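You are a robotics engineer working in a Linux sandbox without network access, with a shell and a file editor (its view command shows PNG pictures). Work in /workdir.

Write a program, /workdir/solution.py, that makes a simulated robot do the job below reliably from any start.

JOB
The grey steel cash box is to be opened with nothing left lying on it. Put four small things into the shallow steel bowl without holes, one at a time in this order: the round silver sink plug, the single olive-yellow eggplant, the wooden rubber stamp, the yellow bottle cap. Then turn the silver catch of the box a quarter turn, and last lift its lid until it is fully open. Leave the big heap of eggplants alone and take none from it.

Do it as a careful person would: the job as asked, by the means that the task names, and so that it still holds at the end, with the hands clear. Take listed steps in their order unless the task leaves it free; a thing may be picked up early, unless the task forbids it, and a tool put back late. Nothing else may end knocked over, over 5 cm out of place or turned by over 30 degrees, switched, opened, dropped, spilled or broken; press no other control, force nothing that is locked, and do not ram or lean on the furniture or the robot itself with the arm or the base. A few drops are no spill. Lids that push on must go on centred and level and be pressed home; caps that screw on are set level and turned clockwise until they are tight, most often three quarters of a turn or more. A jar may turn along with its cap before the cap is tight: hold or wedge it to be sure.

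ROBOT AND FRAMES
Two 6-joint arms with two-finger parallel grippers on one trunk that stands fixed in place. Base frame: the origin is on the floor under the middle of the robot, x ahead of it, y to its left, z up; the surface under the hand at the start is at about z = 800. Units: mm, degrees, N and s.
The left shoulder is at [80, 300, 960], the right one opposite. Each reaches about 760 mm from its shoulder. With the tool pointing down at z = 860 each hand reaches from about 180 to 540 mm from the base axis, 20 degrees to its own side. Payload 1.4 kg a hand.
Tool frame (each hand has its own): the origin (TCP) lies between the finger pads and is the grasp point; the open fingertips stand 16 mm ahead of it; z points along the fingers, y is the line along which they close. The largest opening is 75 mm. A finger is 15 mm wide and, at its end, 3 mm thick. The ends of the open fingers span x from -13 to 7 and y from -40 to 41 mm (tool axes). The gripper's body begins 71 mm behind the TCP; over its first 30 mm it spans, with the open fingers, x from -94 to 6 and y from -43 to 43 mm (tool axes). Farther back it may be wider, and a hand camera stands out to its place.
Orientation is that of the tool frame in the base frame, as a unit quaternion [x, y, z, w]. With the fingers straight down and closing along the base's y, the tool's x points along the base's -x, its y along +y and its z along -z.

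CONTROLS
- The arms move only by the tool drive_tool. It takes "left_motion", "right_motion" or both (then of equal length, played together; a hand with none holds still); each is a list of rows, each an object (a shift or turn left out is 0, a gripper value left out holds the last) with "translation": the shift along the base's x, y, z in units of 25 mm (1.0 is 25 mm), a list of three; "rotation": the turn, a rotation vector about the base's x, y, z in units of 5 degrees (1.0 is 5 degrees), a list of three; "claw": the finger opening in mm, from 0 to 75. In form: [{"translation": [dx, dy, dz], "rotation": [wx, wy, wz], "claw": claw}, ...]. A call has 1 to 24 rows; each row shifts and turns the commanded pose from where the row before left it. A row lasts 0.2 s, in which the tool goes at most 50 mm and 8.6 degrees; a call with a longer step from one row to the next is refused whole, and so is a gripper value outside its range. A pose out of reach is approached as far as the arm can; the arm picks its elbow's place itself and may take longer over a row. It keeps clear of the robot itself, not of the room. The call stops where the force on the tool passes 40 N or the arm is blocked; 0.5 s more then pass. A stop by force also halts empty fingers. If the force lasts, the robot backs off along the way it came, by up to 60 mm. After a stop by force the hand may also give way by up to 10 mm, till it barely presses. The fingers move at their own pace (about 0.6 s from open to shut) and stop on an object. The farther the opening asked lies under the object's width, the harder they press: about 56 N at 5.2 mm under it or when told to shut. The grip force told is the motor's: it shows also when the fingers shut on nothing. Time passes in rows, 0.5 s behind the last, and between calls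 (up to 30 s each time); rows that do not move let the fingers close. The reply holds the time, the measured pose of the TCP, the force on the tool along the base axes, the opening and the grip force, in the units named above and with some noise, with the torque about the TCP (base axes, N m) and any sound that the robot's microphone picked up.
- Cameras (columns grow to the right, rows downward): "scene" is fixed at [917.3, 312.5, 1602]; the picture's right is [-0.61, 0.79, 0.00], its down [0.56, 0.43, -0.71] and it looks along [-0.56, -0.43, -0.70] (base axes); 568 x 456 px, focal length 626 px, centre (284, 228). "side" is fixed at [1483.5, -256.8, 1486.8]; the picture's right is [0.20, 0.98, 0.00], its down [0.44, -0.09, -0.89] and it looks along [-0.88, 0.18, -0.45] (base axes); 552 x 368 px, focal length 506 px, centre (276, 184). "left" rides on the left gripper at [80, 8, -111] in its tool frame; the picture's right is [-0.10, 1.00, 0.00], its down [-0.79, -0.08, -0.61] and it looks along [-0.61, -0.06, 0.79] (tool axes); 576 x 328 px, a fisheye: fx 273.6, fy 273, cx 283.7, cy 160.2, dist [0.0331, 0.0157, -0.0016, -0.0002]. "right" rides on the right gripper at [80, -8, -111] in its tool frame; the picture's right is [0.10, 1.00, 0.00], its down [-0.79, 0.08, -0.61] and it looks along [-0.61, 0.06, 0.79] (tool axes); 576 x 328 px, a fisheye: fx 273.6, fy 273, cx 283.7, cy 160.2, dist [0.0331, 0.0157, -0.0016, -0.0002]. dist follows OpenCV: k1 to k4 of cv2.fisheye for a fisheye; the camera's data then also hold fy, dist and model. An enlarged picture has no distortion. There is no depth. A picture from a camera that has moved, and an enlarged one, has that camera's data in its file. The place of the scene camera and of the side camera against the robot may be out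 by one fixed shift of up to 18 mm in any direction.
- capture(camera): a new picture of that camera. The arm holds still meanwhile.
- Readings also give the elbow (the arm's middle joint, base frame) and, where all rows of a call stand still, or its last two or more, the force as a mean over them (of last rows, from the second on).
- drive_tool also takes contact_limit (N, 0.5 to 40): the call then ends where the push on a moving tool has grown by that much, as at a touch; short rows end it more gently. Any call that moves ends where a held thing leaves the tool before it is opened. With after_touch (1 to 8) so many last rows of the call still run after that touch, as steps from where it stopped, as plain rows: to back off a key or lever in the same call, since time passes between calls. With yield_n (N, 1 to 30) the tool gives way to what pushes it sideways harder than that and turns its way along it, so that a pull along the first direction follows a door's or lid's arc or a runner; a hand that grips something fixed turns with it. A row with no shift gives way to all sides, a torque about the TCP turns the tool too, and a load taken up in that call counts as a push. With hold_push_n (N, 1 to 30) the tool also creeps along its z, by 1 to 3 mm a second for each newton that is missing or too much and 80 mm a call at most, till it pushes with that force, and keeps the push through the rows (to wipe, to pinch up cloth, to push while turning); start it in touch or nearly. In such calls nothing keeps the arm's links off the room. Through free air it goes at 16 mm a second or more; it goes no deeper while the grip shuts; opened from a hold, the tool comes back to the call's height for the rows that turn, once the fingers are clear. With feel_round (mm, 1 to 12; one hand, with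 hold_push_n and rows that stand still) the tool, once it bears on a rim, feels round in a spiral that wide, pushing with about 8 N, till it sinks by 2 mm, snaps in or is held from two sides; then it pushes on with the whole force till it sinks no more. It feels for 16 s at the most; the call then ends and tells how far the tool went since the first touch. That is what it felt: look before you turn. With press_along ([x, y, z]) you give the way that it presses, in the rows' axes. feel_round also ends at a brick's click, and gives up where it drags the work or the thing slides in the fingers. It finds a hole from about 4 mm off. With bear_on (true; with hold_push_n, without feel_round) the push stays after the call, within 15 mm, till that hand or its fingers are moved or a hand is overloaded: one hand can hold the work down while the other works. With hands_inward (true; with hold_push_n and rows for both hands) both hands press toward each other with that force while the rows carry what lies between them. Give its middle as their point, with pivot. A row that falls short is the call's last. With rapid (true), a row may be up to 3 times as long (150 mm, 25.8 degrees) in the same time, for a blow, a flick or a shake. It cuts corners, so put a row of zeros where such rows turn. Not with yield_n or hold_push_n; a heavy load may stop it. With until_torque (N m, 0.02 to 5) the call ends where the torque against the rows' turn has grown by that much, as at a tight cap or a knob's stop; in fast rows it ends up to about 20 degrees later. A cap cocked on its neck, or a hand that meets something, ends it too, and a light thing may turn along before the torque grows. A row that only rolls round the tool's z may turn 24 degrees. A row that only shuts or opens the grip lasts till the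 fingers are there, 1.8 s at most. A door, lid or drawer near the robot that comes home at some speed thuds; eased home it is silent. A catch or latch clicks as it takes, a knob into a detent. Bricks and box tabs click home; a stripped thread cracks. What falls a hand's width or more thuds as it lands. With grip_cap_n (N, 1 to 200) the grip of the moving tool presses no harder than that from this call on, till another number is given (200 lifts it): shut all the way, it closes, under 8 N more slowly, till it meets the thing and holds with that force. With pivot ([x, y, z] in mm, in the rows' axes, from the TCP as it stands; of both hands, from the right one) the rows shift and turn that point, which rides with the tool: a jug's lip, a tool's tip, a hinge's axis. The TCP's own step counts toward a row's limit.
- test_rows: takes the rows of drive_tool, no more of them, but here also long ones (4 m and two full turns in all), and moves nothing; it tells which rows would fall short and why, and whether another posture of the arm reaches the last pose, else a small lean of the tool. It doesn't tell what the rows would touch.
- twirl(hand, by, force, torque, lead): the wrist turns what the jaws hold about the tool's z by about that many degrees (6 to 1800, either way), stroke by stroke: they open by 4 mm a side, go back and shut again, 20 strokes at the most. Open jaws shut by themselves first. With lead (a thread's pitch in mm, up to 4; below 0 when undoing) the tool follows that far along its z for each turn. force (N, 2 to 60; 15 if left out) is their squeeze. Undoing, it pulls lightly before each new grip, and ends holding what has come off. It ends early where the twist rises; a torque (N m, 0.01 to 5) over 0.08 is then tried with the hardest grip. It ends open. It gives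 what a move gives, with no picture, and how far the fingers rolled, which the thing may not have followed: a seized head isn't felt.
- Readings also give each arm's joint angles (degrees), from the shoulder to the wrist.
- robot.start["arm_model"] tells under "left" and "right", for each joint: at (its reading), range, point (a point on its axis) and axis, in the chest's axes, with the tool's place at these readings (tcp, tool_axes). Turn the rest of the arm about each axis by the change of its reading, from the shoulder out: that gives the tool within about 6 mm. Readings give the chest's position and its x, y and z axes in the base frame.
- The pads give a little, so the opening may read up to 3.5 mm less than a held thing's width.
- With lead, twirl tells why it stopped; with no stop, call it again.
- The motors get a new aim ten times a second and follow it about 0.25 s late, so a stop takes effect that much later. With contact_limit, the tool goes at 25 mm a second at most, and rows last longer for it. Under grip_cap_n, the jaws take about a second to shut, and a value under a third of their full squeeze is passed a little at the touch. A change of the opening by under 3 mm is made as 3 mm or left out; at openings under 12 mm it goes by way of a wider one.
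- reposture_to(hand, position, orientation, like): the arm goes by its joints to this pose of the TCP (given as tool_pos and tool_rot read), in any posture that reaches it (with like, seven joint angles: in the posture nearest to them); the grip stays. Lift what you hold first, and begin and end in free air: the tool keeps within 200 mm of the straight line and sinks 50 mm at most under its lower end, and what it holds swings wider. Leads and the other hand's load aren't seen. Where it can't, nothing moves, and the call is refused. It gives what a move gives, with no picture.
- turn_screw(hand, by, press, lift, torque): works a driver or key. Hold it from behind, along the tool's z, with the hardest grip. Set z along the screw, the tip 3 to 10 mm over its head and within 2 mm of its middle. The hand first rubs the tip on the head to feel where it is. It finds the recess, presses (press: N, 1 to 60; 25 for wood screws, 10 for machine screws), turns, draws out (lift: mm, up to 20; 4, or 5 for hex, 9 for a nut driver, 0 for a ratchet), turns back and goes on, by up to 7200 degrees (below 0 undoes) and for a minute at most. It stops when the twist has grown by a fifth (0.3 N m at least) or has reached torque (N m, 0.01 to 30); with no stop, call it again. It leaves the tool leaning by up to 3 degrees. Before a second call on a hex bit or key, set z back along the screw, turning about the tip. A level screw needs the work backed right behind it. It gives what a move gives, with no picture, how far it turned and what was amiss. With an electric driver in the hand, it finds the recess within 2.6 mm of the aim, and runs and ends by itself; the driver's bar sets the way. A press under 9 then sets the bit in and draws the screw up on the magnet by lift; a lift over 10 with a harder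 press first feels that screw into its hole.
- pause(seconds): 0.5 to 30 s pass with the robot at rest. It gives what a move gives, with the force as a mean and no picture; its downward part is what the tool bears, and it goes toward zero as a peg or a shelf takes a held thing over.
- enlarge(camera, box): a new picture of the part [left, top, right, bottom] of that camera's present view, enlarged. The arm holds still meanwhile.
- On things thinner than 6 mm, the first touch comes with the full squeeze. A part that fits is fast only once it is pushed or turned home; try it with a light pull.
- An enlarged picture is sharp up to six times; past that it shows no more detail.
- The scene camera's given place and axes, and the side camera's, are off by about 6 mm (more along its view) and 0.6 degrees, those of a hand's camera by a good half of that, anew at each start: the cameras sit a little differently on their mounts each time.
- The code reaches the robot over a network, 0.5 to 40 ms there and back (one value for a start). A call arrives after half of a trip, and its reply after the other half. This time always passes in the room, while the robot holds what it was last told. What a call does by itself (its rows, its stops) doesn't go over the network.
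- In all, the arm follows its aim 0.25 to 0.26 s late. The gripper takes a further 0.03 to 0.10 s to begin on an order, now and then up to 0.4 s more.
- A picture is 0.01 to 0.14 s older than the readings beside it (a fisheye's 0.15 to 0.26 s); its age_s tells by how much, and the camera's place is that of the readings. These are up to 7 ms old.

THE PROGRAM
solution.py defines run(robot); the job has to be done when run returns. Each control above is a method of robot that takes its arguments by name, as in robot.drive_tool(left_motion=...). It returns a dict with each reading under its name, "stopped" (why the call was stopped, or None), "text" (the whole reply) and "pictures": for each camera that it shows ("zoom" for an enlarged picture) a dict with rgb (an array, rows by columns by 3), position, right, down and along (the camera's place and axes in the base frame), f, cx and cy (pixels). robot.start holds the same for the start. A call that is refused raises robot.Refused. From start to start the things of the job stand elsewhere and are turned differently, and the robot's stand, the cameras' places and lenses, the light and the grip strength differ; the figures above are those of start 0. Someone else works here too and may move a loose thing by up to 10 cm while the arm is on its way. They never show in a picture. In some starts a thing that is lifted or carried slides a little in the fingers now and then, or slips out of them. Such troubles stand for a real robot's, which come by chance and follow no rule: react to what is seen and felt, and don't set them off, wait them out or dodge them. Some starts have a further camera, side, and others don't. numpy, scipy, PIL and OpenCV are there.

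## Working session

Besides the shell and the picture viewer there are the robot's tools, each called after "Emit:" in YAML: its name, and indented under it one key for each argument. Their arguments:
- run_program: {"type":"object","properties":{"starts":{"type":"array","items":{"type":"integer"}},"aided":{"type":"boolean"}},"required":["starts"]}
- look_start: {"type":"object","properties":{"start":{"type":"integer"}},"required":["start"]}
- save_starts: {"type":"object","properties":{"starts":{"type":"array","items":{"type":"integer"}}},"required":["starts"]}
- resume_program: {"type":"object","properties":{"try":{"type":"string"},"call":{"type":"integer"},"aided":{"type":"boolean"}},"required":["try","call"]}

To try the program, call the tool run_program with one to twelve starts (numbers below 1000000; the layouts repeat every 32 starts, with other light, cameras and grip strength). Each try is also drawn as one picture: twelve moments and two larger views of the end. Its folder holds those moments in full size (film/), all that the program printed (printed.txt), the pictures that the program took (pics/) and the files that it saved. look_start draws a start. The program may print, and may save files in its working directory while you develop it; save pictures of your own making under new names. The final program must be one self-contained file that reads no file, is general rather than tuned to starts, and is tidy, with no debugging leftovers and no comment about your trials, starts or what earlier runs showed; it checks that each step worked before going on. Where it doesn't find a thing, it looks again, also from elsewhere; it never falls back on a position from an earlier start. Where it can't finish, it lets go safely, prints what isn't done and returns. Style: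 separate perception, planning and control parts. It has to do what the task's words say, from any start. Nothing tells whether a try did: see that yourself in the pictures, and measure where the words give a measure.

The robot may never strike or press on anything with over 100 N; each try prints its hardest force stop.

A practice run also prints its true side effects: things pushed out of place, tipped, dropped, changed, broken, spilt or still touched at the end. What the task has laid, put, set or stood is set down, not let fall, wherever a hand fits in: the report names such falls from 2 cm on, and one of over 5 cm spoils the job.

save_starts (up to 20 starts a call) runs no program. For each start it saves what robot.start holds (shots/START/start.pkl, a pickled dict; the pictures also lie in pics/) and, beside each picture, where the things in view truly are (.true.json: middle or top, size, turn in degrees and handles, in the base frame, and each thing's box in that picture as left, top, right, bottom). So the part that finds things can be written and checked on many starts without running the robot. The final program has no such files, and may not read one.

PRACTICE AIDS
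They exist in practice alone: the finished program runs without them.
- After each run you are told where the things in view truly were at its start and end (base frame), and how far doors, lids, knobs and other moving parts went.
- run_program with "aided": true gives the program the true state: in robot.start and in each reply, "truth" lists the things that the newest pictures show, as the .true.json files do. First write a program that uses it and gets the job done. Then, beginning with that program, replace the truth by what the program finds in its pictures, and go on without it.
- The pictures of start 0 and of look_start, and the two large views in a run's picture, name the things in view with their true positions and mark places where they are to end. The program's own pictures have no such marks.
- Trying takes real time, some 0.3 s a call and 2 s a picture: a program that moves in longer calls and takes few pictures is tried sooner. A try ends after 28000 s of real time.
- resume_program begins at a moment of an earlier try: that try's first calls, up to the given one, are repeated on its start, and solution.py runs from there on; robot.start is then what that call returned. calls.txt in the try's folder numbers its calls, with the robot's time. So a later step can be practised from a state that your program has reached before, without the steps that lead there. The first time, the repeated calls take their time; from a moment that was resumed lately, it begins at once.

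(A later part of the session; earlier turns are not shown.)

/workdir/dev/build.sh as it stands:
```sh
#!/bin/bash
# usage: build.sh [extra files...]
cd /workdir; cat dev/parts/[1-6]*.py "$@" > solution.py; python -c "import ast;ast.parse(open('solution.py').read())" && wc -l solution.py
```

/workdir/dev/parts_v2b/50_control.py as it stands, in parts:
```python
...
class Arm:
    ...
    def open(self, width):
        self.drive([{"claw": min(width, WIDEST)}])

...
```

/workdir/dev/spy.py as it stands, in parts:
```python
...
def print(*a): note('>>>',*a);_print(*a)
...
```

Emit:
run_program:
  starts: [6400,6401,6402,6403,6404,6405,6406,6407,6408,6409,6410,6411]

```text
start 6400: the program ran to its end; ended at 356 s after 180 calls; force stops 0; side effects: none; picture: runs/031_start6400/film.png
truly, at the start (base frame, mm): plug middle [447.0, 32.0, 880.0], turned -90.0 degrees; scale bowl middle [503.0, -208.0, 822.0], turned -152.0 degrees; eggplant middle [437.0, 146.0, 894.0], turned -121.0 degrees; rubber stamp middle [505.0, 102.0, 906.0], turned -120.0 degrees; lid middle [392.0, 96.0, 873.0], turned -90.0 degrees; cash box catch middle [457.0, -18.0, 873.0], turned to 0.0 degrees (shut 0.0, open 90.0); cash box lid middle [439.0, 78.0, 865.0], turned to -0.0 degrees (shut 0.0, open 100.0); cash box middle [437.0, 74.0, 834.0], turned -120.0 degrees; weathered board middle [798.0, -427.0, 808.0], turned -95.0 degrees; dotted cloth middle [581.0, -702.0, 837.0], its own corners [[446.0, -572.0, 801.0], [461.0, -817.0, 801.0], [708.0, -837.0, 801.0], [708.0, -560.0, 801.0]], 55% lying open
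truly, at the end (base frame, mm): plug middle [492.0, -184.0, 817.0], turned -135.0 degrees; scale bowl middle [503.0, -208.0, 822.0], turned -152.0 degrees; eggplant middle [541.0, -181.0, 831.0], turned -151.0 degrees; rubber stamp middle [521.0, -239.0, 843.0], turned -151.0 degrees; lid middle [457.0, -230.0, 812.0], turned -128.0 degrees; cash box catch middle [447.0, -21.0, 873.0], turned to 90.0 degrees (shut 0.0, open 90.0); cash box lid middle [486.0, 159.0, 940.0], turned to 100.0 degrees (shut 0.0, open 100.0); dotted cloth middle [581.0, -702.0, 837.0], its own corners [[446.0, -572.0, 801.0], [461.0, -817.0, 801.0], [708.0, -837.0, 801.0], [708.0, -560.0, 801.0]], 55% lying open
truly, parts that move: cash box catch turns from 0 (shut) to 90 (open) degrees: 0 at the start, 0 to 90 on the way, 90 at the end; cash box lid turns from 0 (shut) to 100 (open) degrees: -0 at the start, -0 to 100 on the way, 100 at the end
The job is done.

start 6401: the program ran to its end; ended at 381 s after 191 calls; force stops 0; side effects: none; picture: runs/031_start6401/film.png
truly, at the start (base frame, mm): plug middle [461.0, -22.0, 880.0], turned -1.0 degrees; scale bowl middle [575.0, -255.0, 822.0], turned -145.0 degrees; eggplant middle [487.0, 96.0, 894.0], turned -121.0 degrees; rubber stamp middle [555.0, 52.0, 906.0], turned -120.0 degrees; lid middle [442.0, 46.0, 873.0], turned -90.0 degrees; cash box catch middle [507.0, -68.0, 873.0], turned to 0.0 degrees (shut 0.0, open 90.0); cash box lid middle [489.0, 28.0, 865.0], turned to -0.0 degrees (shut 0.0, open 100.0); cash box middle [487.0, 24.0, 834.0], turned -120.0 degrees
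truly, at the end (base frame, mm): plug middle [563.0, -227.0, 817.0], turned -30.0 degrees; scale bowl middle [575.0, -255.0, 822.0], turned -145.0 degrees; eggplant middle [617.0, -245.0, 831.0], turned -159.0 degrees; rubber stamp middle [583.0, -284.0, 843.0], turned -169.0 degrees; lid middle [522.0, -265.0, 813.0], turned -128.0 degrees; cash box catch middle [497.0, -72.0, 873.0], turned to 90.0 degrees (shut 0.0, open 90.0); cash box lid middle [537.0, 108.0, 940.0], turned to 100.0 degrees (shut 0.0, open 100.0)
truly, parts that move: cash box catch turns from 0 (shut) to 90 (open) degrees: 0 at the start, 0 to 90 on the way, 90 at the end; cash box lid turns from 0 (shut) to 100 (open) degrees: -0 at the start, -0 to 100 on the way, 100 at the end
The job is done.

start 6402: the program ran to its end; ended at 423 s after 219 calls; force stops 0; side effects: none; picture: runs/031_start6402/film.png
truly, at the start (base frame, mm): plug middle [497.0, 32.0, 880.0], turned -90.0 degrees; scale bowl middle [565.0, -188.0, 822.0], turned 8.0 degrees; eggplant middle [487.0, 146.0, 894.0], turned -121.0 degrees; rubber stamp middle [555.0, 102.0, 906.0], turned -120.0 degrees; lid middle [442.0, 96.0, 873.0], turned -90.0 degrees; cash box catch middle [507.0, -18.0, 873.0], turned to 0.0 degrees (shut 0.0, open 90.0); cash box lid middle [489.0, 78.0, 865.0], turned to -0.0 degrees (shut 0.0, open 100.0); cash box middle [487.0, 74.0, 834.0], turned -120.0 degrees
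truly, at the end (base frame, mm): plug middle [553.0, -165.0, 817.0], turned -101.0 degrees; scale bowl middle [565.0, -188.0, 822.0], turned 8.0 degrees; eggplant middle [612.0, -176.0, 831.0], turned -157.0 degrees; rubber stamp middle [579.0, -219.0, 843.0], turned -146.0 degrees; lid middle [518.0, -212.0, 813.0], turned -122.0 degrees; cash box catch middle [498.0, -21.0, 873.0], turned to 90.0 degrees (shut 0.0, open 90.0); cash box lid middle [537.0, 159.0, 940.0], turned to 100.0 degrees (shut 0.0, open 100.0); dotted cloth middle [631.0, -702.0, 837.0], its own corners [[496.0, -572.0, 801.0], [511.0, -817.0, 801.0], [758.0, -837.0, 801.0], [758.0, -560.0, 801.0]], 55% lying open
truly, parts that move: cash box catch turns from 0 (shut) to 90 (open) degrees: 0 at the start, 0 to 90 on the way, 90 at the end; cash box lid turns from 0 (shut) to 100 (open) degrees: -0 at the start, -0 to 100 on the way, 100 at the end
Trouble: the right arm stopped short: stopped in row 7 (right hand): the held thing left the tool; the commanded pose is now the measured one.
The job is done.

start 6403: the program ran to its end; ended at 380 s after 193 calls; force stops 0; side effects: none; picture: runs/031_start6403/film.png
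truly, at the start (base frame, mm): plug middle [497.0, -18.0, 880.0], turned -90.0 degrees; scale bowl middle [520.0, -232.0, 822.0], turned -89.0 degrees; eggplant middle [487.0, 96.0, 894.0], turned -121.0 degrees; rubber stamp middle [555.0, 52.0, 906.0], turned -120.0 degrees; lid middle [442.0, 46.0, 873.0], turned -90.0 degrees; cash box catch middle [507.0, -68.0, 873.0], turned to 0.0 degrees (shut 0.0, open 90.0); cash box lid middle [489.0, 28.0, 865.0], turned to -0.0 degrees (shut 0.0, open 100.0); cash box middle [487.0, 24.0, 834.0], turned -120.0 degrees
truly, at the end (base frame, mm): plug middle [508.0, -209.0, 817.0], turned -101.0 degrees; scale bowl middle [520.0, -233.0, 822.0], turned -89.0 degrees; eggplant middle [564.0, -223.0, 831.0], turned -156.0 degrees; rubber stamp middle [531.0, -270.0, 843.0], turned -167.0 degrees; lid middle [473.0, -258.0, 813.0], turned -124.0 degrees; cash box catch middle [498.0, -71.0, 873.0], turned to 90.0 degrees (shut 0.0, open 90.0); cash box lid middle [537.0, 109.0, 940.0], turned to 100.0 degrees (shut 0.0, open 100.0)
truly, parts that move: cash box catch turns from 0 (shut) to 90 (open) degrees: 0 at the start, 0 to 90 on the way, 90 at the end; cash box lid turns from 0 (shut) to 100 (open) degrees: -0 at the start, -0 to 100 on the way, 100 at the end
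The job is done.

start 6404: the program ran to its end; ended at 379 s after 192 calls; force stops 0; side effects: none; picture: runs/031_start6404/film.png
truly, at the start (base frame, mm): plug middle [447.0, 32.0, 880.0], turned -90.0 degrees; scale bowl middle [542.0, -191.0, 822.0], turned 11.0 degrees; eggplant middle [437.0, 146.0, 894.0], turned -121.0 degrees; rubber stamp middle [505.0, 102.0, 906.0], turned -120.0 degrees; lid middle [392.0, 96.0, 873.0], turned -90.0 degrees; cash box catch middle [457.0, -18.0, 873.0], turned to 0.0 degrees (shut 0.0, open 90.0); cash box lid middle [439.0, 78.0, 865.0], turned to -0.0 degrees (shut 0.0, open 100.0); cash box middle [437.0, 74.0, 834.0], turned -120.0 degrees; weathered board middle [798.0, -427.0, 808.0], turned -95.0 degrees; dotted cloth middle [581.0, -702.0, 837.0], its own corners [[446.0, -572.0, 801.0], [461.0, -817.0, 801.0], [708.0, -837.0, 801.0], [708.0, -560.0, 801.0]], 55% lying open
truly, at the end (base frame, mm): plug middle [531.0, -168.0, 817.0], turned -101.0 degrees; scale bowl middle [542.0, -192.0, 822.0], turned 11.0 degrees; eggplant middle [581.0, -178.0, 831.0], turned -158.0 degrees; rubber stamp middle [555.0, -229.0, 843.0], turned -149.0 degrees; lid middle [500.0, -222.0, 812.0], turned -126.0 degrees; cash box catch middle [447.0, -21.0, 873.0], turned to 90.0 degrees (shut 0.0, open 90.0); cash box lid middle [486.0, 159.0, 940.0], turned to 100.0 degrees (shut 0.0, open 100.0); dotted cloth middle [581.0, -702.0, 837.0], its own corners [[446.0, -572.0, 801.0], [461.0, -817.0, 801.0], [708.0, -837.0, 801.0], [708.0, -560.0, 801.0]], 55% lying open
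truly, parts that move: cash box catch turns from 0 (shut) to 90 (open) degrees: 0 at the start, 0 to 90 on the way, 90 at the end; cash box lid turns from 0 (shut) to 100 (open) degrees: -0 at the start, -0 to 100 on the way, 100 at the end
The job is done.

start 6405: the program ran to its end; ended at 391 s after 201 calls; force stops 0; side effects: none; picture: runs/031_start6405/film.png
truly, at the start (base frame, mm): plug middle [497.0, 32.0, 880.0], turned -90.0 degrees; scale bowl middle [589.0, -222.0, 822.0], turned -175.0 degrees; eggplant middle [487.0, 146.0, 894.0], turned -121.0 degrees; rubber stamp middle [555.0, 102.0, 906.0], turned -120.0 degrees; lid middle [442.0, 96.0, 873.0], turned -90.0 degrees; cash box catch middle [507.0, -18.0, 873.0], turned to 0.0 degrees (shut 0.0, open 90.0); cash box lid middle [489.0, 78.0, 865.0], turned to -0.0 degrees (shut 0.0, open 100.0); cash box middle [487.0, 74.0, 834.0], turned -120.0 degrees
truly, at the end (base frame, mm): plug middle [577.0, -199.0, 817.0], turned -103.0 degrees; scale bowl middle [589.0, -223.0, 822.0], turned -175.0 degrees; eggplant middle [627.0, -213.0, 831.0], turned -159.0 degrees; rubber stamp middle [594.0, -252.0, 843.0], turned -150.0 degrees; lid middle [543.0, -245.0, 812.0], turned -126.0 degrees; cash box catch middle [497.0, -21.0, 873.0], turned to 90.0 degrees (shut 0.0, open 90.0); cash box lid middle [537.0, 159.0, 940.0], turned to 100.0 degrees (shut 0.0, open 100.0); dotted cloth middle [631.0, -702.0, 837.0], its own corners [[496.0, -572.0, 801.0], [511.0, -817.0, 801.0], [758.0, -837.0, 801.0], [758.0, -560.0, 801.0]], 55% lying open
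truly, parts that move: cash box catch turns from 0 (shut) to 90 (open) degrees: 0 at the start, 0 to 90 on the way, 90 at the end; cash box lid turns from 0 (shut) to 100 (open) degrees: -0 at the start, -0 to 100 on the way, 100 at the end
The job is done.

start 6406: the program ran to its end; ended at 538 s after 276 calls; force stops 0; side effects: none; picture: runs/031_start6406/film.png
truly, at the start (base frame, mm): plug middle [497.0, 32.0, 880.0], turned -90.0 degrees; scale bowl middle [621.0, -222.0, 822.0], turned 15.0 degrees; eggplant middle [487.0, 146.0, 894.0], turned -121.0 degrees; rubber stamp middle [555.0, 102.0, 906.0], turned -120.0 degrees; lid middle [442.0, 96.0, 873.0], turned -90.0 degrees; cash box catch middle [507.0, -18.0, 873.0], turned to 0.0 degrees (shut 0.0, open 90.0); cash box lid middle [489.0, 78.0, 865.0], turned to -0.0 degrees (shut 0.0, open 100.0); cash box middle [487.0, 74.0, 834.0], turned -120.0 degrees
truly, at the end (base frame, mm): plug middle [601.0, -200.0, 817.0], turned -129.0 degrees; scale bowl middle [621.0, -222.0, 822.0], turned 15.0 degrees; eggplant middle [664.0, -248.0, 817.0], turned 173.0 degrees; rubber stamp middle [620.0, -257.0, 843.0], turned -153.0 degrees; lid middle [576.0, -244.0, 812.0], turned -129.0 degrees; cash box catch middle [498.0, -21.0, 873.0], turned to 90.0 degrees (shut 0.0, open 90.0); cash box lid middle [537.0, 159.0, 940.0], turned to 100.0 degrees (shut 0.0, open 100.0); dotted cloth middle [631.0, -702.0, 837.0], its own corners [[496.0, -572.0, 801.0], [511.0, -817.0, 801.0], [758.0, -837.0, 801.0], [758.0, -560.0, 801.0]], 55% lying open
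truly, parts that move: cash box catch turns from 0 (shut) to 90 (open) degrees: 0 at the start, 0 to 90 on the way, 90 at the end; cash box lid turns from 0 (shut) to 100 (open) degrees: -0 at the start, -0 to 100 on the way, 100 at the end
Trouble: the right arm stopped short: stopped in row 11 (right hand): the held thing left the tool; the commanded pose is now the measured one.
Trouble: the right arm stopped short: stopped in row 10 (right hand): the held thing left the tool; the commanded pose is now the measured one.
The job is done.

start 6407: the program ran to its end; ended at 344 s after 172 calls; force stops 0; side effects: none; picture: runs/031_start6407/film.png
truly, at the start (base frame, mm): plug middle [397.0, -18.0, 880.0], turned -90.0 degrees; scale bowl middle [453.0, -220.0, 822.0], turned -85.0 degrees; eggplant middle [387.0, 96.0, 894.0], turned -121.0 degrees; rubber stamp middle [455.0, 52.0, 906.0], turned -120.0 degrees; lid middle [342.0, 46.0, 873.0], turned -90.0 degrees; cash box catch middle [407.0, -68.0, 873.0], turned to 0.0 degrees (shut 0.0, open 90.0); cash box lid middle [389.0, 28.0, 865.0], turned to -0.0 degrees (shut 0.0, open 100.0); cash box middle [387.0, 24.0, 834.0], turned -120.0 degrees; weathered board middle [748.0, -477.0, 808.0], turned -95.0 degrees; clear bag middle [808.0, 189.0, 854.0], its own corners [[663.0, 210.0, 856.0], [692.0, 102.0, 857.0], [951.0, 168.0, 854.0], [922.0, 273.0, 838.0]], 99% lying open; clear bag middle [810.0, 150.0, 860.0], its own corners [[705.0, 242.0, 854.0], [668.0, 144.0, 858.0], [919.0, 61.0, 864.0], [948.0, 167.0, 861.0]], 95% lying open; cardboard box middle [816.0, 153.0, 868.0], turned -90.0 degrees
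truly, at the end (base frame, mm): plug middle [442.0, -197.0, 817.0], turned -105.0 degrees; scale bowl middle [453.0, -221.0, 822.0], turned -86.0 degrees; eggplant middle [500.0, -206.0, 831.0], turned -163.0 degrees; rubber stamp middle [463.0, -253.0, 843.0], turned -152.0 degrees; lid middle [407.0, -246.0, 813.0], turned -132.0 degrees; cash box catch middle [397.0, -71.0, 873.0], turned to 90.0 degrees (shut 0.0, open 90.0); cash box lid middle [436.0, 109.0, 940.0], turned to 100.0 degrees (shut 0.0, open 100.0); dotted cloth middle [531.0, -752.0, 837.0], its own corners [[396.0, -622.0, 801.0], [411.0, -867.0, 801.0], [658.0, -887.0, 801.0], [658.0, -610.0, 801.0]], 55% lying open
truly, parts that move: cash box catch turns from 0 (shut) to 90 (open) degrees: 0 at the start, 0 to 90 on the way, 90 at the end; cash box lid turns from 0 (shut) to 100 (open) degrees: -0 at the start, -0 to 100 on the way, 100 at the end
The job is done.

start 6408: the program ran to its end; ended at 367 s after 187 calls; force stops 0; side effects: none; picture: runs/031_start6408/film.png
truly, at the start (base frame, mm): plug middle [447.0, 32.0, 880.0], turned -90.0 degrees; scale bowl middle [465.0, -218.0, 822.0], turned 95.0 degrees; eggplant middle [437.0, 146.0, 894.0], turned -121.0 degrees; rubber stamp middle [505.0, 102.0, 906.0], turned -120.0 degrees; lid middle [392.0, 96.0, 873.0], turned -90.0 degrees; cash box catch middle [457.0, -18.0, 873.0], turned to 0.0 degrees (shut 0.0, open 90.0); cash box lid middle [439.0, 78.0, 865.0], turned to -0.0 degrees (shut 0.0, open 100.0); cash box middle [437.0, 74.0, 834.0], turned -120.0 degrees; weathered board middle [798.0, -427.0, 808.0], turned -95.0 degrees; dotted cloth middle [581.0, -702.0, 837.0], its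 own corners [[446.0, -572.0, 801.0], [461.0, -817.0, 801.0], [708.0, -837.0, 801.0], [708.0, -560.0, 801.0]], 55% lying open
truly, at the end (base frame, mm): plug middle [453.0, -195.0, 817.0], turned -102.0 degrees; scale bowl middle [465.0, -218.0, 822.0], turned 94.0 degrees; eggplant middle [503.0, -203.0, 831.0], turned -161.0 degrees; rubber stamp middle [479.0, -254.0, 843.0], turned -151.0 degrees; lid middle [424.0, -253.0, 813.0], turned -124.0 degrees; cash box catch middle [447.0, -21.0, 873.0], turned to 90.0 degrees (shut 0.0, open 90.0); cash box lid middle [486.0, 159.0, 940.0], turned to 100.0 degrees (shut 0.0, open 100.0); dotted cloth middle [581.0, -702.0, 837.0], its own corners [[446.0, -572.0, 801.0], [461.0, -817.0, 801.0], [708.0, -837.0, 801.0], [708.0, -560.0, 801.0]], 55% lying open
truly, parts that move: cash box catch turns from 0 (shut) to 90 (open) degrees: 0 at the start, 0 to 90 on the way, 90 at the end; cash box lid turns from 0 (shut) to 100 (open) degrees: -0 at the start, -0 to 100 on the way, 100 at the end
The job is done.

start 6409: the program ran to its end; ended at 372 s after 186 calls; force stops 0; side effects: none; picture: runs/031_start6409/film.png
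truly, at the start (base frame, mm): plug middle [397.0, 32.0, 880.0], turned -90.0 degrees; scale bowl middle [486.0, -210.0, 822.0], turned -18.0 degrees; eggplant middle [387.0, 146.0, 894.0], turned -121.0 degrees; rubber stamp middle [455.0, 102.0, 906.0], turned -120.0 degrees; lid middle [342.0, 96.0, 873.0], turned -90.0 degrees; cash box catch middle [407.0, -18.0, 873.0], turned to 0.0 degrees (shut 0.0, open 90.0); cash box lid middle [389.0, 78.0, 865.0], turned to -0.0 degrees (shut 0.0, open 100.0); cash box middle [387.0, 74.0, 834.0], turned -120.0 degrees; weathered board middle [748.0, -427.0, 808.0], turned -95.0 degrees; clear bag middle [808.0, 239.0, 854.0], its own corners [[663.0, 260.0, 856.0], [692.0, 152.0, 857.0], [951.0, 218.0, 854.0], [922.0, 323.0, 838.0]], 99% lying open; clear bag middle [810.0, 200.0, 860.0], its own corners [[705.0, 292.0, 854.0], [668.0, 194.0, 858.0], [919.0, 111.0, 864.0], [948.0, 217.0, 861.0]], 95% lying open; dotted cloth middle [531.0, -702.0, 837.0], its own corners [[396.0, -572.0, 801.0], [411.0, -817.0, 801.0], [658.0, -837.0, 801.0], [658.0, -560.0, 801.0]], 55% lying open; cardboard box middle [816.0, 203.0, 868.0], turned -90.0 degrees; welded bag block middle [821.0, 183.0, 818.0], turned -90.0 degrees; welded bag block middle [825.0, 185.0, 842.0], turned -88.0 degrees
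truly, at the end (base frame, mm): plug middle [473.0, -190.0, 817.0], turned -105.0 degrees; scale bowl middle [485.0, -213.0, 822.0], turned -16.0 degrees; eggplant middle [523.0, -203.0, 831.0], turned -160.0 degrees; rubber stamp middle [505.0, -242.0, 843.0], turned -170.0 degrees; lid middle [443.0, -244.0, 812.0], turned -128.0 degrees; cash box catch middle [398.0, -20.0, 873.0], turned to 90.0 degrees (shut 0.0, open 90.0); cash box lid middle [437.0, 160.0, 940.0], turned to 100.0 degrees (shut 0.0, open 100.0); dotted cloth middle [531.0, -702.0, 837.0], its own corners [[396.0, -572.0, 801.0], [411.0, -817.0, 801.0], [658.0, -837.0, 801.0], [658.0, -560.0, 801.0]], 55% lying open
truly, parts that move: cash box catch turns from 0 (shut) to 90 (open) degrees: 0 at the start, 0 to 90 on the way, 90 at the end; cash box lid turns from 0 (shut) to 100 (open) degrees: -0 at the start, -0 to 100 on the way, 100 at the end
The job is done.

start 6410: the program ran to its end; ended at 374 s after 191 calls; force stops 0; side effects: none; picture: runs/031_start6410/film.png
truly, at the start (base frame, mm): plug middle [447.0, 32.0, 880.0], turned -90.0 degrees; scale bowl middle [571.0, -189.0, 822.0], turned 173.0 degrees; eggplant middle [437.0, 146.0, 894.0], turned -121.0 degrees; rubber stamp middle [505.0, 102.0, 906.0], turned -120.0 degrees; lid middle [392.0, 96.0, 873.0], turned -90.0 degrees; cash box catch middle [457.0, -18.0, 873.0], turned to 0.0 degrees (shut 0.0, open 90.0); cash box lid middle [439.0, 78.0, 865.0], turned to -0.0 degrees (shut 0.0, open 100.0); cash box middle [437.0, 74.0, 834.0], turned -120.0 degrees; weathered board middle [798.0, -427.0, 808.0], turned -95.0 degrees; dotted cloth middle [581.0, -702.0, 837.0], its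 own corners [[446.0, -572.0, 801.0], [461.0, -817.0, 801.0], [708.0, -837.0, 801.0], [708.0, -560.0, 801.0]], 55% lying open
truly, at the end (base frame, mm): plug middle [559.0, -164.0, 817.0], turned -134.0 degrees; scale bowl middle [571.0, -189.0, 822.0], turned 173.0 degrees; eggplant middle [617.0, -171.0, 831.0], turned -159.0 degrees; rubber stamp middle [589.0, -220.0, 843.0], turned -150.0 degrees; lid middle [525.0, -213.0, 813.0], turned -129.0 degrees; cash box catch middle [447.0, -21.0, 873.0], turned to 90.0 degrees (shut 0.0, open 90.0); cash box lid middle [486.0, 159.0, 940.0], turned to 100.0 degrees (shut 0.0, open 100.0); dotted cloth middle [581.0, -702.0, 837.0], its own corners [[446.0, -572.0, 801.0], [461.0, -817.0, 801.0], [708.0, -837.0, 801.0], [708.0, -560.0, 801.0]], 55% lying open
truly, parts that move: cash box catch turns from 0 (shut) to 90 (open) degrees: 0 at the start, 0 to 90 on the way, 90 at the end; cash box lid turns from 0 (shut) to 100 (open) degrees: -0 at the start, -0 to 100 on the way, 100 at the end
The job is done.

start 6411: the program ran to its end; ended at 341 s after 172 calls; force stops 0; side effects: none; picture: runs/031_start6411/film.png
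truly, at the start (base frame, mm): plug middle [447.0, 32.0, 880.0], turned -90.0 degrees; scale bowl middle [507.0, -193.0, 822.0], turned -109.0 degrees; eggplant middle [437.0, 146.0, 894.0], turned -121.0 degrees; rubber stamp middle [505.0, 102.0, 906.0], turned -120.0 degrees; lid middle [392.0, 96.0, 873.0], turned -90.0 degrees; cash box catch middle [457.0, -18.0, 873.0], turned to 0.0 degrees (shut 0.0, open 90.0); cash box lid middle [439.0, 78.0, 865.0], turned to -0.0 degrees (shut 0.0, open 100.0); cash box middle [437.0, 74.0, 834.0], turned -120.0 degrees; weathered board middle [798.0, -427.0, 808.0], turned -95.0 degrees; dotted cloth middle [581.0, -702.0, 837.0], its own corners [[446.0, -572.0, 801.0], [461.0, -817.0, 801.0], [708.0, -837.0, 801.0], [708.0, -560.0, 801.0]], 55% lying open
truly, at the end (base frame, mm): plug middle [496.0, -170.0, 817.0], turned -102.0 degrees; scale bowl middle [507.0, -193.0, 822.0], turned -109.0 degrees; eggplant middle [548.0, -177.0, 831.0], turned -159.0 degrees; rubber stamp middle [523.0, -224.0, 843.0], turned -148.0 degrees; lid middle [462.0, -217.0, 812.0], turned -128.0 degrees; cash box catch middle [447.0, -21.0, 873.0], turned to 90.0 degrees (shut 0.0, open 90.0); cash box lid middle [486.0, 159.0, 940.0], turned to 100.0 degrees (shut 0.0, open 100.0); dotted cloth middle [581.0, -702.0, 837.0], its own corners [[446.0, -572.0, 801.0], [461.0, -817.0, 801.0], [708.0, -837.0, 801.0], [708.0, -560.0, 801.0]], 55% lying open
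truly, parts that move: cash box catch turns from 0 (shut) to 90 (open) degrees: 0 at the start, 0 to 90 on the way, 90 at the end; cash box lid turns from 0 (shut) to 100 (open) degrees: -0 at the start, -0 to 100 on the way, 100 at the end
The job is done.
```

View /workdir/runs/031_start6406/film.png

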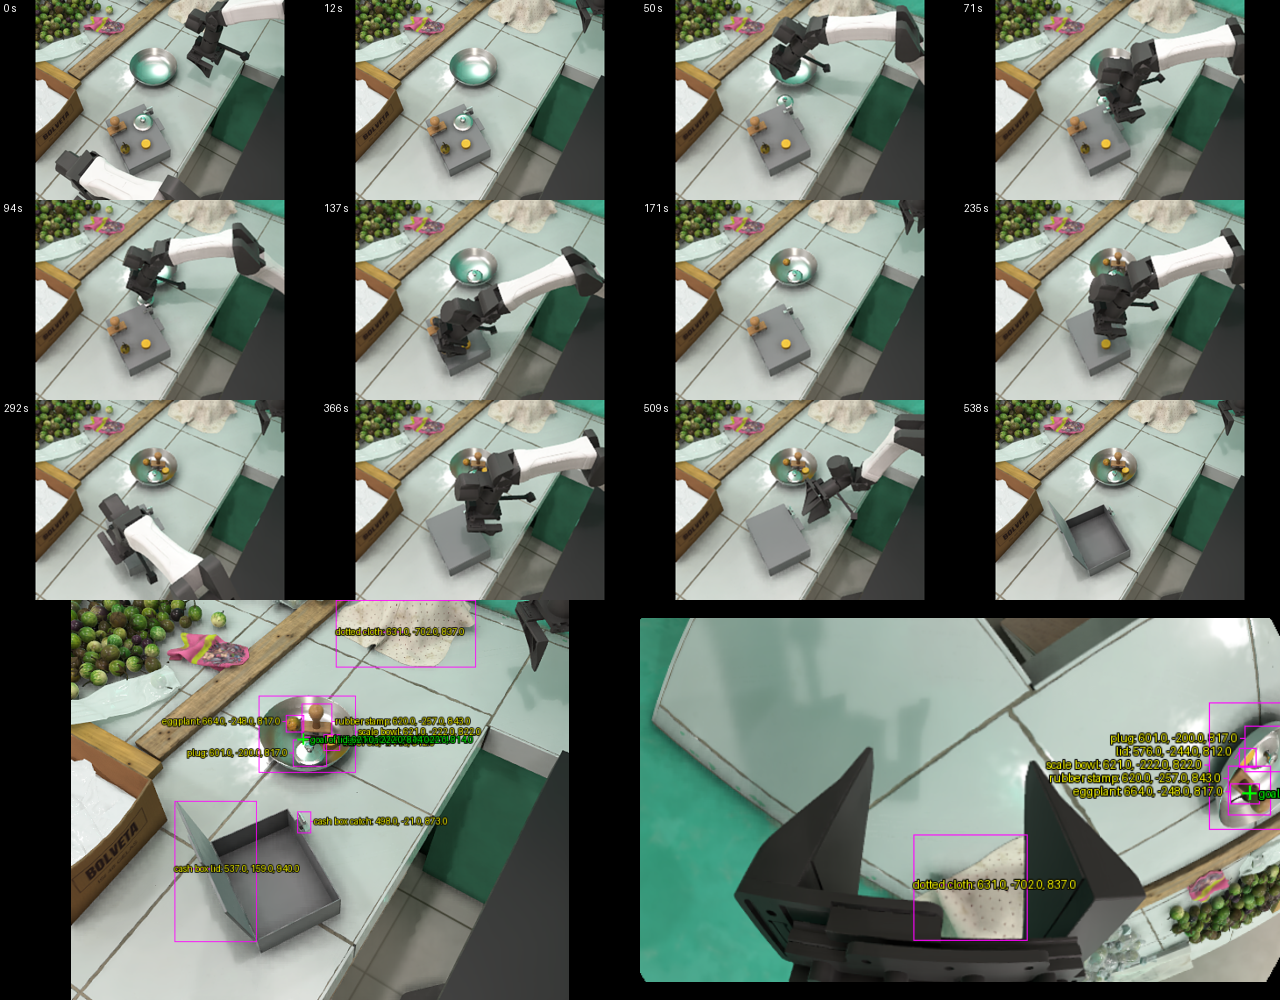

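```bash
cd /workdir && ls runs/031_start6406 runs/031_start6406/pics | head -120 | tr '\n' ' '; sed -n 1,150p runs/031_start6406/calls.txt | cut -c1-130
```

```text
runs/031_start6406: calls.txt film film.png pics printed.txt solution.py  runs/031_start6406/pics: 000_left.json 000_left.png 000_right.json 000_right.png 000_scene.json 000_scene.png 000_side.json 000_side.png 007_scene.json 007_scene.png 008_zoom.json 008_zoom.png 009_scene.json 009_scene.png 010_zoom.json 010_zoom.png 011_zoom.json 011_zoom.png 012_zoom.json 012_zoom.png 013_zoom.json 013_zoom.png 014_zoom.json 014_zoom.png 015_zoom.json 015_zoom.png 016_zoom.json 016_zoom.png 021_right.json 021_right.png 025_right.json 025_right.png 029_right.json 029_right.png 044_zoom.json 044_zoom.png 045_zoom.json 045_zoom.png 046_scene.json 046_scene.png 047_zoom.json 047_zoom.png 053_right.json 053_right.png 057_right.json 057_right.png 061_right.json 061_right.png 077_right.json 077_right.png 089_zoom.json 089_zoom.png 090_zoom.json 090_zoom.png 096_right.json 096_right.png 110_right.json 110_right.png 119_zoom.json 119_zoom.png 120_zoom.json 120_zoom.png 121_scene.json 121_scene.png 122_zoom.json 122_zoom.png 128_right.json 128_right.png 141_right.json 141_right.png 151_zoom.json 151_zoom.png 152_zoom.json 152_zoom.png 158_right.json 158_right.png 172_right.json 172_right.png 179_zoom.json 179_zoom.png 180_zoom.json 180_zoom.png 184_left.json 184_left.png 187_left.json 187_left.png 191_left.json 191_left.png 202_right.json 202_right.png 225_zoom.json 225_zoom.png 226_zoom.json 226_zoom.png 232_right.json 232_right.png 235_right.json 235_right.png 242_left.json 242_left.png 245_left.json 245_left.png 248_left.json 248_left.png 256_right.json 256_right.png 274_right.json 274_right.png 277_right.json 277_right.png 296_right.json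 1 2.7 s drive_tool
2 5.6 s drive_tool
3 8.2 s drive_tool
4 11.1 s drive_tool
5 11.1 s capture
6 11.8 s enlarge
7 11.8 s capture
8 12.1 s enlarge
9 12.2 s enlarge
10 12.2 s enlarge
11 12.2 s enlarge
12 13.6 s enlarge
13 14.3 s enlarge
14 15.0 s enlarge
15 22.1 s drive_tool
16 23.0 s drive_tool
17 24.1 s drive_tool
18 24.2 s capture
19 28.0 s drive_tool
20 29.2 s drive_tool
21 29.2 s capture
22 32.2 s drive_tool
23 33.4 s drive_tool
24 33.4 s capture
25 34.7 s drive_tool
26 37.2 s drive_tool
27 39.1 s drive_tool
28 42.0 s drive_tool
29 44.2 s drive_tool
30 47.7 s drive_tool
31 48.8 s drive_tool
32 49.7 s drive_tool
33 51.9 s drive_tool
34 57.2 s drive_tool
35 57.3 s enlarge
36 57.3 s enlarge
37 57.7 s capture
38 57.7 s enlarge
39 59.1 s drive_tool
40 64.5 s drive_tool
41 65.4 s drive_tool
42 66.5 s drive_tool
43 66.6 s capture
44 70.6 s drive_tool
45 71.7 s drive_tool
46 71.7 s capture
47 75.9 s drive_tool
48 77.0 s drive_tool
49 77.0 s capture
50 79.8 s drive_tool
51 82.2 s drive_tool
52 84.5 s drive_tool
53 85.8 s drive_tool
54 87.1 s drive_tool
55 88.5 s drive_tool
56 91.4 s drive_tool
57 93.7 s drive_tool
58 99.8 s drive_tool
59 101.2 s drive_tool
60 102.3 s drive_tool
61 102.3 s capture
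62 105.6 s drive_tool
63 107.0 s drive_tool
64 108.9 s drive_tool
65 110.8 s drive_tool
66 112.8 s drive_tool
67 113.7 s drive_tool
68 116.2 s drive_tool
69 121.2 s drive_tool
70 121.2 s enlarge
71 121.2 s enlarge
72 122.6 s drive_tool
73 129.0 s drive_tool
74 131.3 s drive_tool
75 132.4 s drive_tool
76 132.4 s capture
77 134.4 s drive_tool
78 137.0 s drive_tool
79 138.9 s drive_tool
80 140.8 s drive_tool
81 142.2 s drive_tool
82 144.9 s drive_tool
83 147.1 s drive_tool
84 153.2 s drive_tool
85 156.1 s drive_tool
86 157.3 s drive_tool
87 157.3 s capture
88 160.6 s drive_tool
89 162.5 s drive_tool
90 163.4 s drive_tool
91 166.0 s drive_tool
92 171.4 s drive_tool
93 172.5 s drive_tool
94 172.5 s enlarge
95 172.6 s enlarge
96 173.1 s capture
97 173.1 s enlarge
98 174.4 s drive_tool
99 180.8 s drive_tool
100 182.8 s drive_tool
101 183.9 s drive_tool
102 183.9 s capture
103 185.6 s drive_tool
104 187.9 s drive_tool
105 190.0 s drive_tool
106 191.9 s drive_tool
107 193.3 s drive_tool
108 196.2 s drive_tool
109 198.6 s drive_tool
110 204.5 s drive_tool
111 205.7 s drive_tool
112 206.8 s drive_tool
113 206.8 s capture
114 210.1 s drive_tool
115 211.4 s drive_tool
116 212.8 s drive_tool
117 214.1 s drive_tool
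118 216.2 s drive_tool
119 217.1 s drive_tool
120 219.7 s drive_tool
121 225.1 s drive_tool
122 225.1 s enlarge
123 225.1 s enlarge
124 226.5 s drive_tool
125 234.7 s drive_tool
126 236.2 s drive_tool
127 237.3 s drive_tool
128 237.4 s capture
129 239.2 s drive_tool
130 241.6 s drive_tool
131 243.5 s drive_tool
132 244.8 s drive_tool
133 246.1 s drive_tool
134 247.5 s drive_tool
135 250.2 s drive_tool
136 252.3 s drive_tool
137 261.1 s drive_tool
138 262.5 s drive_tool
139 263.6 s drive_tool
140 263.6 s capture
141 266.7 s drive_tool
142 268.6 s drive_tool
143 269.6 s drive_tool
144 272.1 s drive_tool
145 277.3 s drive_tool
146 277.3 s enlarge
147 277.3 s enlarge
148 278.7 s drive_tool
149 283.3 s drive_tool
150 284.4 s drive_tool
```

```bash
cd /workdir && sed -n 150,276p runs/031_start6406/calls.txt | awk '{printf "%s:%s:%s ", $1,$2,substr($4,1,3)}'; echo; ls runs/031_start6406/film; ls runs/031_start6406/pics | grep png | tail -16 | tr '\n' ' '; python - <<'EOF'
from PIL import Image
import glob
d='/workdir/runs/031_start6406/pics/'
n=['202_right','225_zoom','256_right','274_right','277_right','296_right']
W=Image.new('RGB',(576*2,380*3))
for i,x in enumerate(n):
    im=Image.open(d+x+'.png');im.thumbnail((576,380));W.paste(im,((i%2)*576,(i//2)*380))
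W.save('/tmp/m6406.png')
EOF
```

```text
150:284.4:dri 151:284.4:cap 152:288.3:dri 153:289.4:dri 154:289.5:cap 155:291.9:dri 156:293.0:dri 157:293.0:cap 158:294.2:dri 159:296.6:dri 160:297.9:dri 161:299.2:dri 162:300.5:dri 163:304.2:dri 164:309.7:dri 165:310.6:dri 166:311.8:dri 167:311.8:cap 168:313.4:dri 169:317.3:dri 170:319.2:dri 171:321.1:dri 172:323.3:dri 173:325.2:dri 174:327.3:dri 175:329.2:dri 176:331.2:dri 177:333.9:dri 178:336.2:dri 179:338.5:dri 180:340.9:dri 181:342.0:dri 182:344.1:dri 183:345.1:dri 184:347.4:dri 185:352.7:dri 186:353.9:dri 187:358.4:dri 188:358.4:enl 189:358.5:enl 190:360.1:dri 191:365.5:dri 192:366.4:dri 193:367.6:dri 194:367.6:cap 195:371.5:dri 196:372.7:dri 197:372.7:cap 198:378.1:dri 199:378.8:dri 200:379.9:dri 201:384.5:dri 202:385.6:dri 203:385.6:cap 204:389.5:dri 205:390.6:dri 206:390.6:cap 207:393.0:dri 208:394.1:dri 209:394.2:cap 210:395.4:dri 211:397.7:dri 212:401.4:dri 213:406.9:dri 214:407.8:dri 215:408.9:dri 216:408.9:cap 217:410.5:dri 218:413.0:dri 219:414.3:dri 220:416.4:dri 221:418.4:dri 222:419.7:dri 223:421.0:dri 224:422.9:dri 225:428.3:dri 226:432.2:dri 227:433.1:dri 228:435.0:dri 229:437.0:dri 230:438.1:dri 231:442.6:dri 232:443.8:dri 233:443.8:cap 234:448.7:dri 235:449.9:dri 236:449.9:cap 237:452.4:dri 238:455.4:dri 239:457.9:dri 240:459.8:dri 241:461.1:dri 242:463.9:dri 243:465.8:dri 244:467.9:dri 245:469.8:dri 246:472.6:dri 247:473.5:dri 248:475.4:dri 249:477.3:dri 250:478.4:dri 251:482.8:dri 252:483.9:dri 253:483.9:cap 254:486.4:dri 255:488.7:dri 256:491.1:dri 257:496.4:dri 258:497.3:dri 259:501.9:dri 260:501.9:enl 261:501.9:enl 262:503.1:dri 263:508.5:dri 264:509.7:dri 265:510.8:dri 266:510.8:cap 267:512.8:dri 268:515.3:dri 269:517.2:dri 270:518.6:dri 271:523.9:dri 272:527.2:dri 273:530.1:dri 274:535.5:dri 275:537.6:dri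 276:537.6:enl 
00_0s.png
01_12s.png
02_50s.png
03_71s.png
04_94s.png
05_137s.png
06_171s.png
07_235s.png
08_292s.png
09_366s.png
10_509s.png
11_538s.png
202_right.png 225_zoom.png 226_zoom.png 232_right.png 235_right.png 242_left.png 245_left.png 248_left.png 256_right.png 274_right.png 277_right.png 296_right.png 303_zoom.png 304_zoom.png 310_right.png 321_zoom.png 
```

View /tmp/m6406.png

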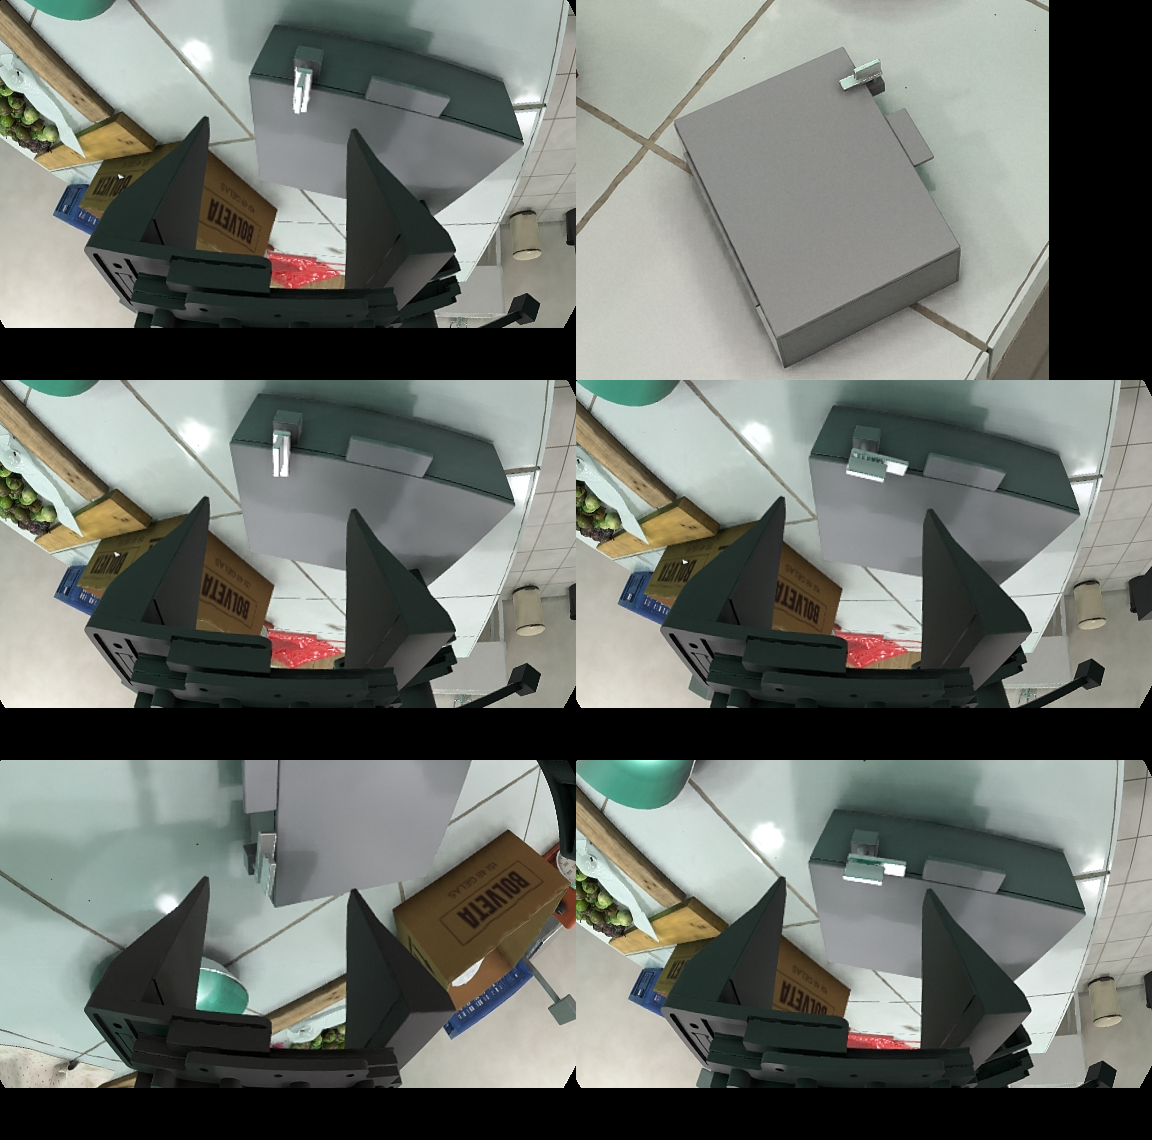

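```bash
cd /workdir && dev/build.sh dev/spy.py
```

```text
1894 solution.py
```

Emit:
run_program:
  starts: [6406]
  aided: true

```text
start 6406: the program ran to its end; ended at 374 s after 194 calls; force stops 0; side effects: none; picture: runs/032_start6406/film.png
truly, at the start (base frame, mm): plug middle [497.0, 32.0, 880.0], turned -90.0 degrees; scale bowl middle [621.0, -222.0, 822.0], turned 15.0 degrees; eggplant middle [487.0, 146.0, 894.0], turned -121.0 degrees; rubber stamp middle [555.0, 102.0, 906.0], turned -120.0 degrees; lid middle [442.0, 96.0, 873.0], turned -90.0 degrees; cash box catch middle [507.0, -18.0, 873.0], turned to 0.0 degrees (shut 0.0, open 90.0); cash box lid middle [489.0, 78.0, 865.0], turned to -0.0 degrees (shut 0.0, open 100.0); cash box middle [487.0, 74.0, 834.0], turned -120.0 degrees
truly, at the end (base frame, mm): plug middle [612.0, -199.0, 817.0], turned -137.0 degrees; scale bowl middle [621.0, -223.0, 822.0], turned 15.0 degrees; eggplant middle [640.0, -227.0, 822.0], turned 114.0 degrees; rubber stamp middle [629.0, -259.0, 843.0], turned -171.0 degrees; lid middle [573.0, -246.0, 813.0], turned -129.0 degrees; cash box catch middle [498.0, -21.0, 873.0], turned to 90.0 degrees (shut 0.0, open 90.0); cash box lid middle [537.0, 159.0, 940.0], turned to 100.0 degrees (shut 0.0, open 100.0); dotted cloth middle [631.0, -702.0, 837.0], its own corners [[496.0, -572.0, 801.0], [511.0, -817.0, 801.0], [758.0, -837.0, 801.0], [758.0, -560.0, 801.0]], 55% lying open
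truly, parts that move: cash box catch turns from 0 (shut) to 90 (open) degrees: 0 at the start, 0 to 90 on the way, 90 at the end; cash box lid turns from 0 (shut) to 100 (open) degrees: -0 at the start, -0 to 100 on the way, 100 at the end
The job is done.
```

```bash
cd /workdir && cat dev/calls.py; for r in 032_start6406 030_start4005 030_start4002; do echo == $r; sed -n '/catch_stroke/,/open_lid/p' runs/$r/log.txt | grep -E "catch_stroke|settle|grip|find_catch|truth" | cut -c1-150; done
```

```text
import sys,pickle,numpy as np
np.set_printoptions(suppress=True,precision=1,linewidth=200)
L=pickle.load(open(f'/workdir/runs/{sys.argv[1]}/calls.pkl','rb'))
for i in range(int(sys.argv[2]),int(sys.argv[3])):
    n,kw,r,T=L[i]
    if 't' not in r: print(i,n);continue
    side='left' if 'left_motion' in kw else 'right';rows=kw.get(side+'_motion',[])
    d=np.sum([np.array(x.get('translation',[0,0,0]))*25. for x in rows],0) if rows else 0
    print(i,n[:5],side[0],len(rows),d,'pos',np.array(r[side+'_tool_pos']),'F',np.array(r[side+'_contact_force']),'rz',round(sum(x.get('rotation',[0,0,0])[2]*5 for x in rows)),'w',r[side+'_width'],'q',np.array(r[side+'_joint angles']),r['stopped'] or '')
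== 032_start6406
[130 t241] catch_stroke [491.  -30.5 917.5]
    settle right [491.1 -30.5 907.5] err [-0.6  0.  -2. ] F [ 1.3  1.2 -1.2]
    settle right [491.1 -30.5 892.5] err [ 0.1 -0.3  0.9] F [-2.6 -2.3 -0.9]
    grip right 5.1 30.4 [491.8 -31.2 892.9]
      [truth] cash box catch [507. -18. 873.] -> [501. -18. 873.] tilt None
      [truth] cash box catch [501. -18. 873.] -> [497. -20. 873.] tilt None
    find_catch_angle v34 [481.7  75.  800. ] => (82.27, 0.84)
    <= catch_stroke False
[149 t281] catch_stroke [491.  -30.5 917.5]
    settle right [485.6 -26.9 906.9] err [0.4 0.1 1.9] F [1.5 0.7 1.2]
    settle right [485.6 -26.9 891.9] err [-1.   0.4 -2.1] F [-2.4 -0.8  1.3]
    grip right 10.1 31.2 [483.7 -27.  887.6]
    find_catch_angle v36 [481.7  75.  800. ] => (89.96, 0.82)
    <= catch_stroke True
== 030_start4005
[130 t243] catch_stroke [497.8 -31.6 917.3]
    settle right [497.8 -31.6 907.3] err [-0.4 -0.8 -1.4] F [-0.6  1.  -1.3]
    settle right [497.8 -31.6 892.3] err [-0.   0.3  0.5] F [ 0.6 -0.9 -0.1]
    grip right 4.6 29.6 [498.3 -31.7 894.9]
      [truth] cash box catch [507. -18. 873.] -> [501. -18. 873.] tilt None
      [truth] cash box catch [501. -18. 873.] -> [497. -21. 873.] tilt None
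    find_catch_angle v34 [487.7  73.5 800. ] => (88.13, 0.85)
    <= catch_stroke False
[148 t282] catch_stroke [497.8 -31.6 917.3]
    settle right [491.8 -28.5 906.8] err [-3.   0.1  0.6] F [-0.8 -0.7 -1.8]
    settle right [491.8 -28.5 891.8] err [ 0.6 -0.9 -0.5] F [0.9 0.8 1.3]
    grip right 5.7 30.0 [491.7 -29.7 891.2]
    find_catch_angle v36 [487.7  73.5 800. ] => (90.20, 0.84)
    <= catch_stroke True
== 030_start4002
[144 t279] catch_stroke [507.  -42.4 917.6]
    settle right [507.  -42.4 907.6] err [ 0.3  0.5 -1.4] F [4.8 3.8 0.5]
    settle right [507.  -42.4 892.6] err [-0.4 -0.2  0.2] F [-2.6 -1.8  0.2]
    grip right 9.4 31.6 [506.9 -41.5 888.1]
      [truth] cash box catch [507. -18. 873.] -> [501. -18. 873.] tilt None
      [truth] cash box catch [501. -18. 873.] -> [497. -21. 873.] tilt None
    find_catch_angle v38 [495.9  62.7 800. ] => (89.77, 0.83)
    <= catch_stroke False
[161 t316] catch_stroke [507.  -42.4 917.6]
    settle right [501.1 -39.6 907.2] err [-0.3  0.1 -1.4] F [-0.5 -0.2 -1.9]
    settle right [501.1 -39.6 892.2] err [-0.4 -0.3  1.4] F [-4.3 -3.9 -0.7]
    grip right 5.0 29.3 [500.  -40.5 893.7]
    find_catch_angle v40 [495.9  62.7 800. ] => (89.75, 0.84)
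    <= catch_stroke True
```

```bash
cd /workdir && cat > solution.py <<'EOF'
import numpy as np
def run(robot):
    s=robot.start
    print({k:s[k] for k in s if k.startswith('right')})
    for cam in ('scene','side'):
        p=robot.capture(camera=cam)['pictures'][cam]
        d=np.array([507,-18,880.])-p['position'];u=p['cx']+p['f']*(d@p['right'])/(d@p['along']);v=p['cy']+p['f']*(d@p['down'])/(d@p['along'])
        robot.enlarge(camera=cam,box=[int(u-45),int(v-45),int(u+45),int(v+35)])
    robot.capture(camera='right')
EOF
```

```text
(no output)
```

Emit:
resume_program:
  try: "031_start6406"
  call: 177

```text
start 6406: the program ran to its end; ended at 334 s after 5 calls; force stops 0; side effects: cash box lid is still touched; picture: runs/033_start6406/film.png
truly, at the start (base frame, mm): plug middle [497.0, 32.0, 880.0], turned -90.0 degrees; scale bowl middle [621.0, -222.0, 822.0], turned 15.0 degrees; eggplant middle [487.0, 146.0, 894.0], turned -121.0 degrees; rubber stamp middle [555.0, 102.0, 906.0], turned -120.0 degrees; lid middle [442.0, 96.0, 873.0], turned -90.0 degrees; cash box catch middle [507.0, -18.0, 873.0], turned to 0.0 degrees (shut 0.0, open 90.0); cash box lid middle [489.0, 78.0, 865.0], turned to -0.0 degrees (shut 0.0, open 100.0); cash box middle [487.0, 74.0, 834.0], turned -120.0 degrees
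truly, at the end (base frame, mm): plug middle [601.0, -200.0, 817.0], turned -129.0 degrees; scale bowl middle [621.0, -222.0, 822.0], turned 15.0 degrees; eggplant middle [664.0, -248.0, 817.0], turned 173.0 degrees; rubber stamp middle [620.0, -257.0, 843.0], turned -153.0 degrees; lid middle [576.0, -244.0, 812.0], turned -129.0 degrees; cash box catch middle [508.0, -18.0, 873.0], turned to 0.0 degrees (shut 0.0, open 90.0); cash box lid middle [489.0, 78.0, 865.0], turned to -0.0 degrees (shut 0.0, open 100.0); cash box middle [487.0, 74.0, 834.0], turned -120.0 degrees
truly, parts that move: cash box catch turns from 0 (shut) to 90 (open) degrees: 0 at the start, 0 to 0 on the way, 0 at the end; cash box lid turns from 0 (shut) to 100 (open) degrees: -0 at the start, -0 to -0 on the way, -0 at the end
{'right_tool_pos': [507.5, -31.9, 896.0], 'right_tool_rot': [-0.608, 0.77, -0.032, 0.191], 'right_contact_force': [-0.2, 1.0, 0.4], 'right_moment': [0.03, 0.01, -0.02], 'right_width': 0.0, 'right_grip_force': 44.3, 'right_joint angles': [34.9, 45.6, 0.0, 61.6, 50.6, 92.3, -42.1], 'right_elbow': [231.0, -181.0, 1144.9], "right joints allow a turn about the tool's z of": [160.0, -70.0]}
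```

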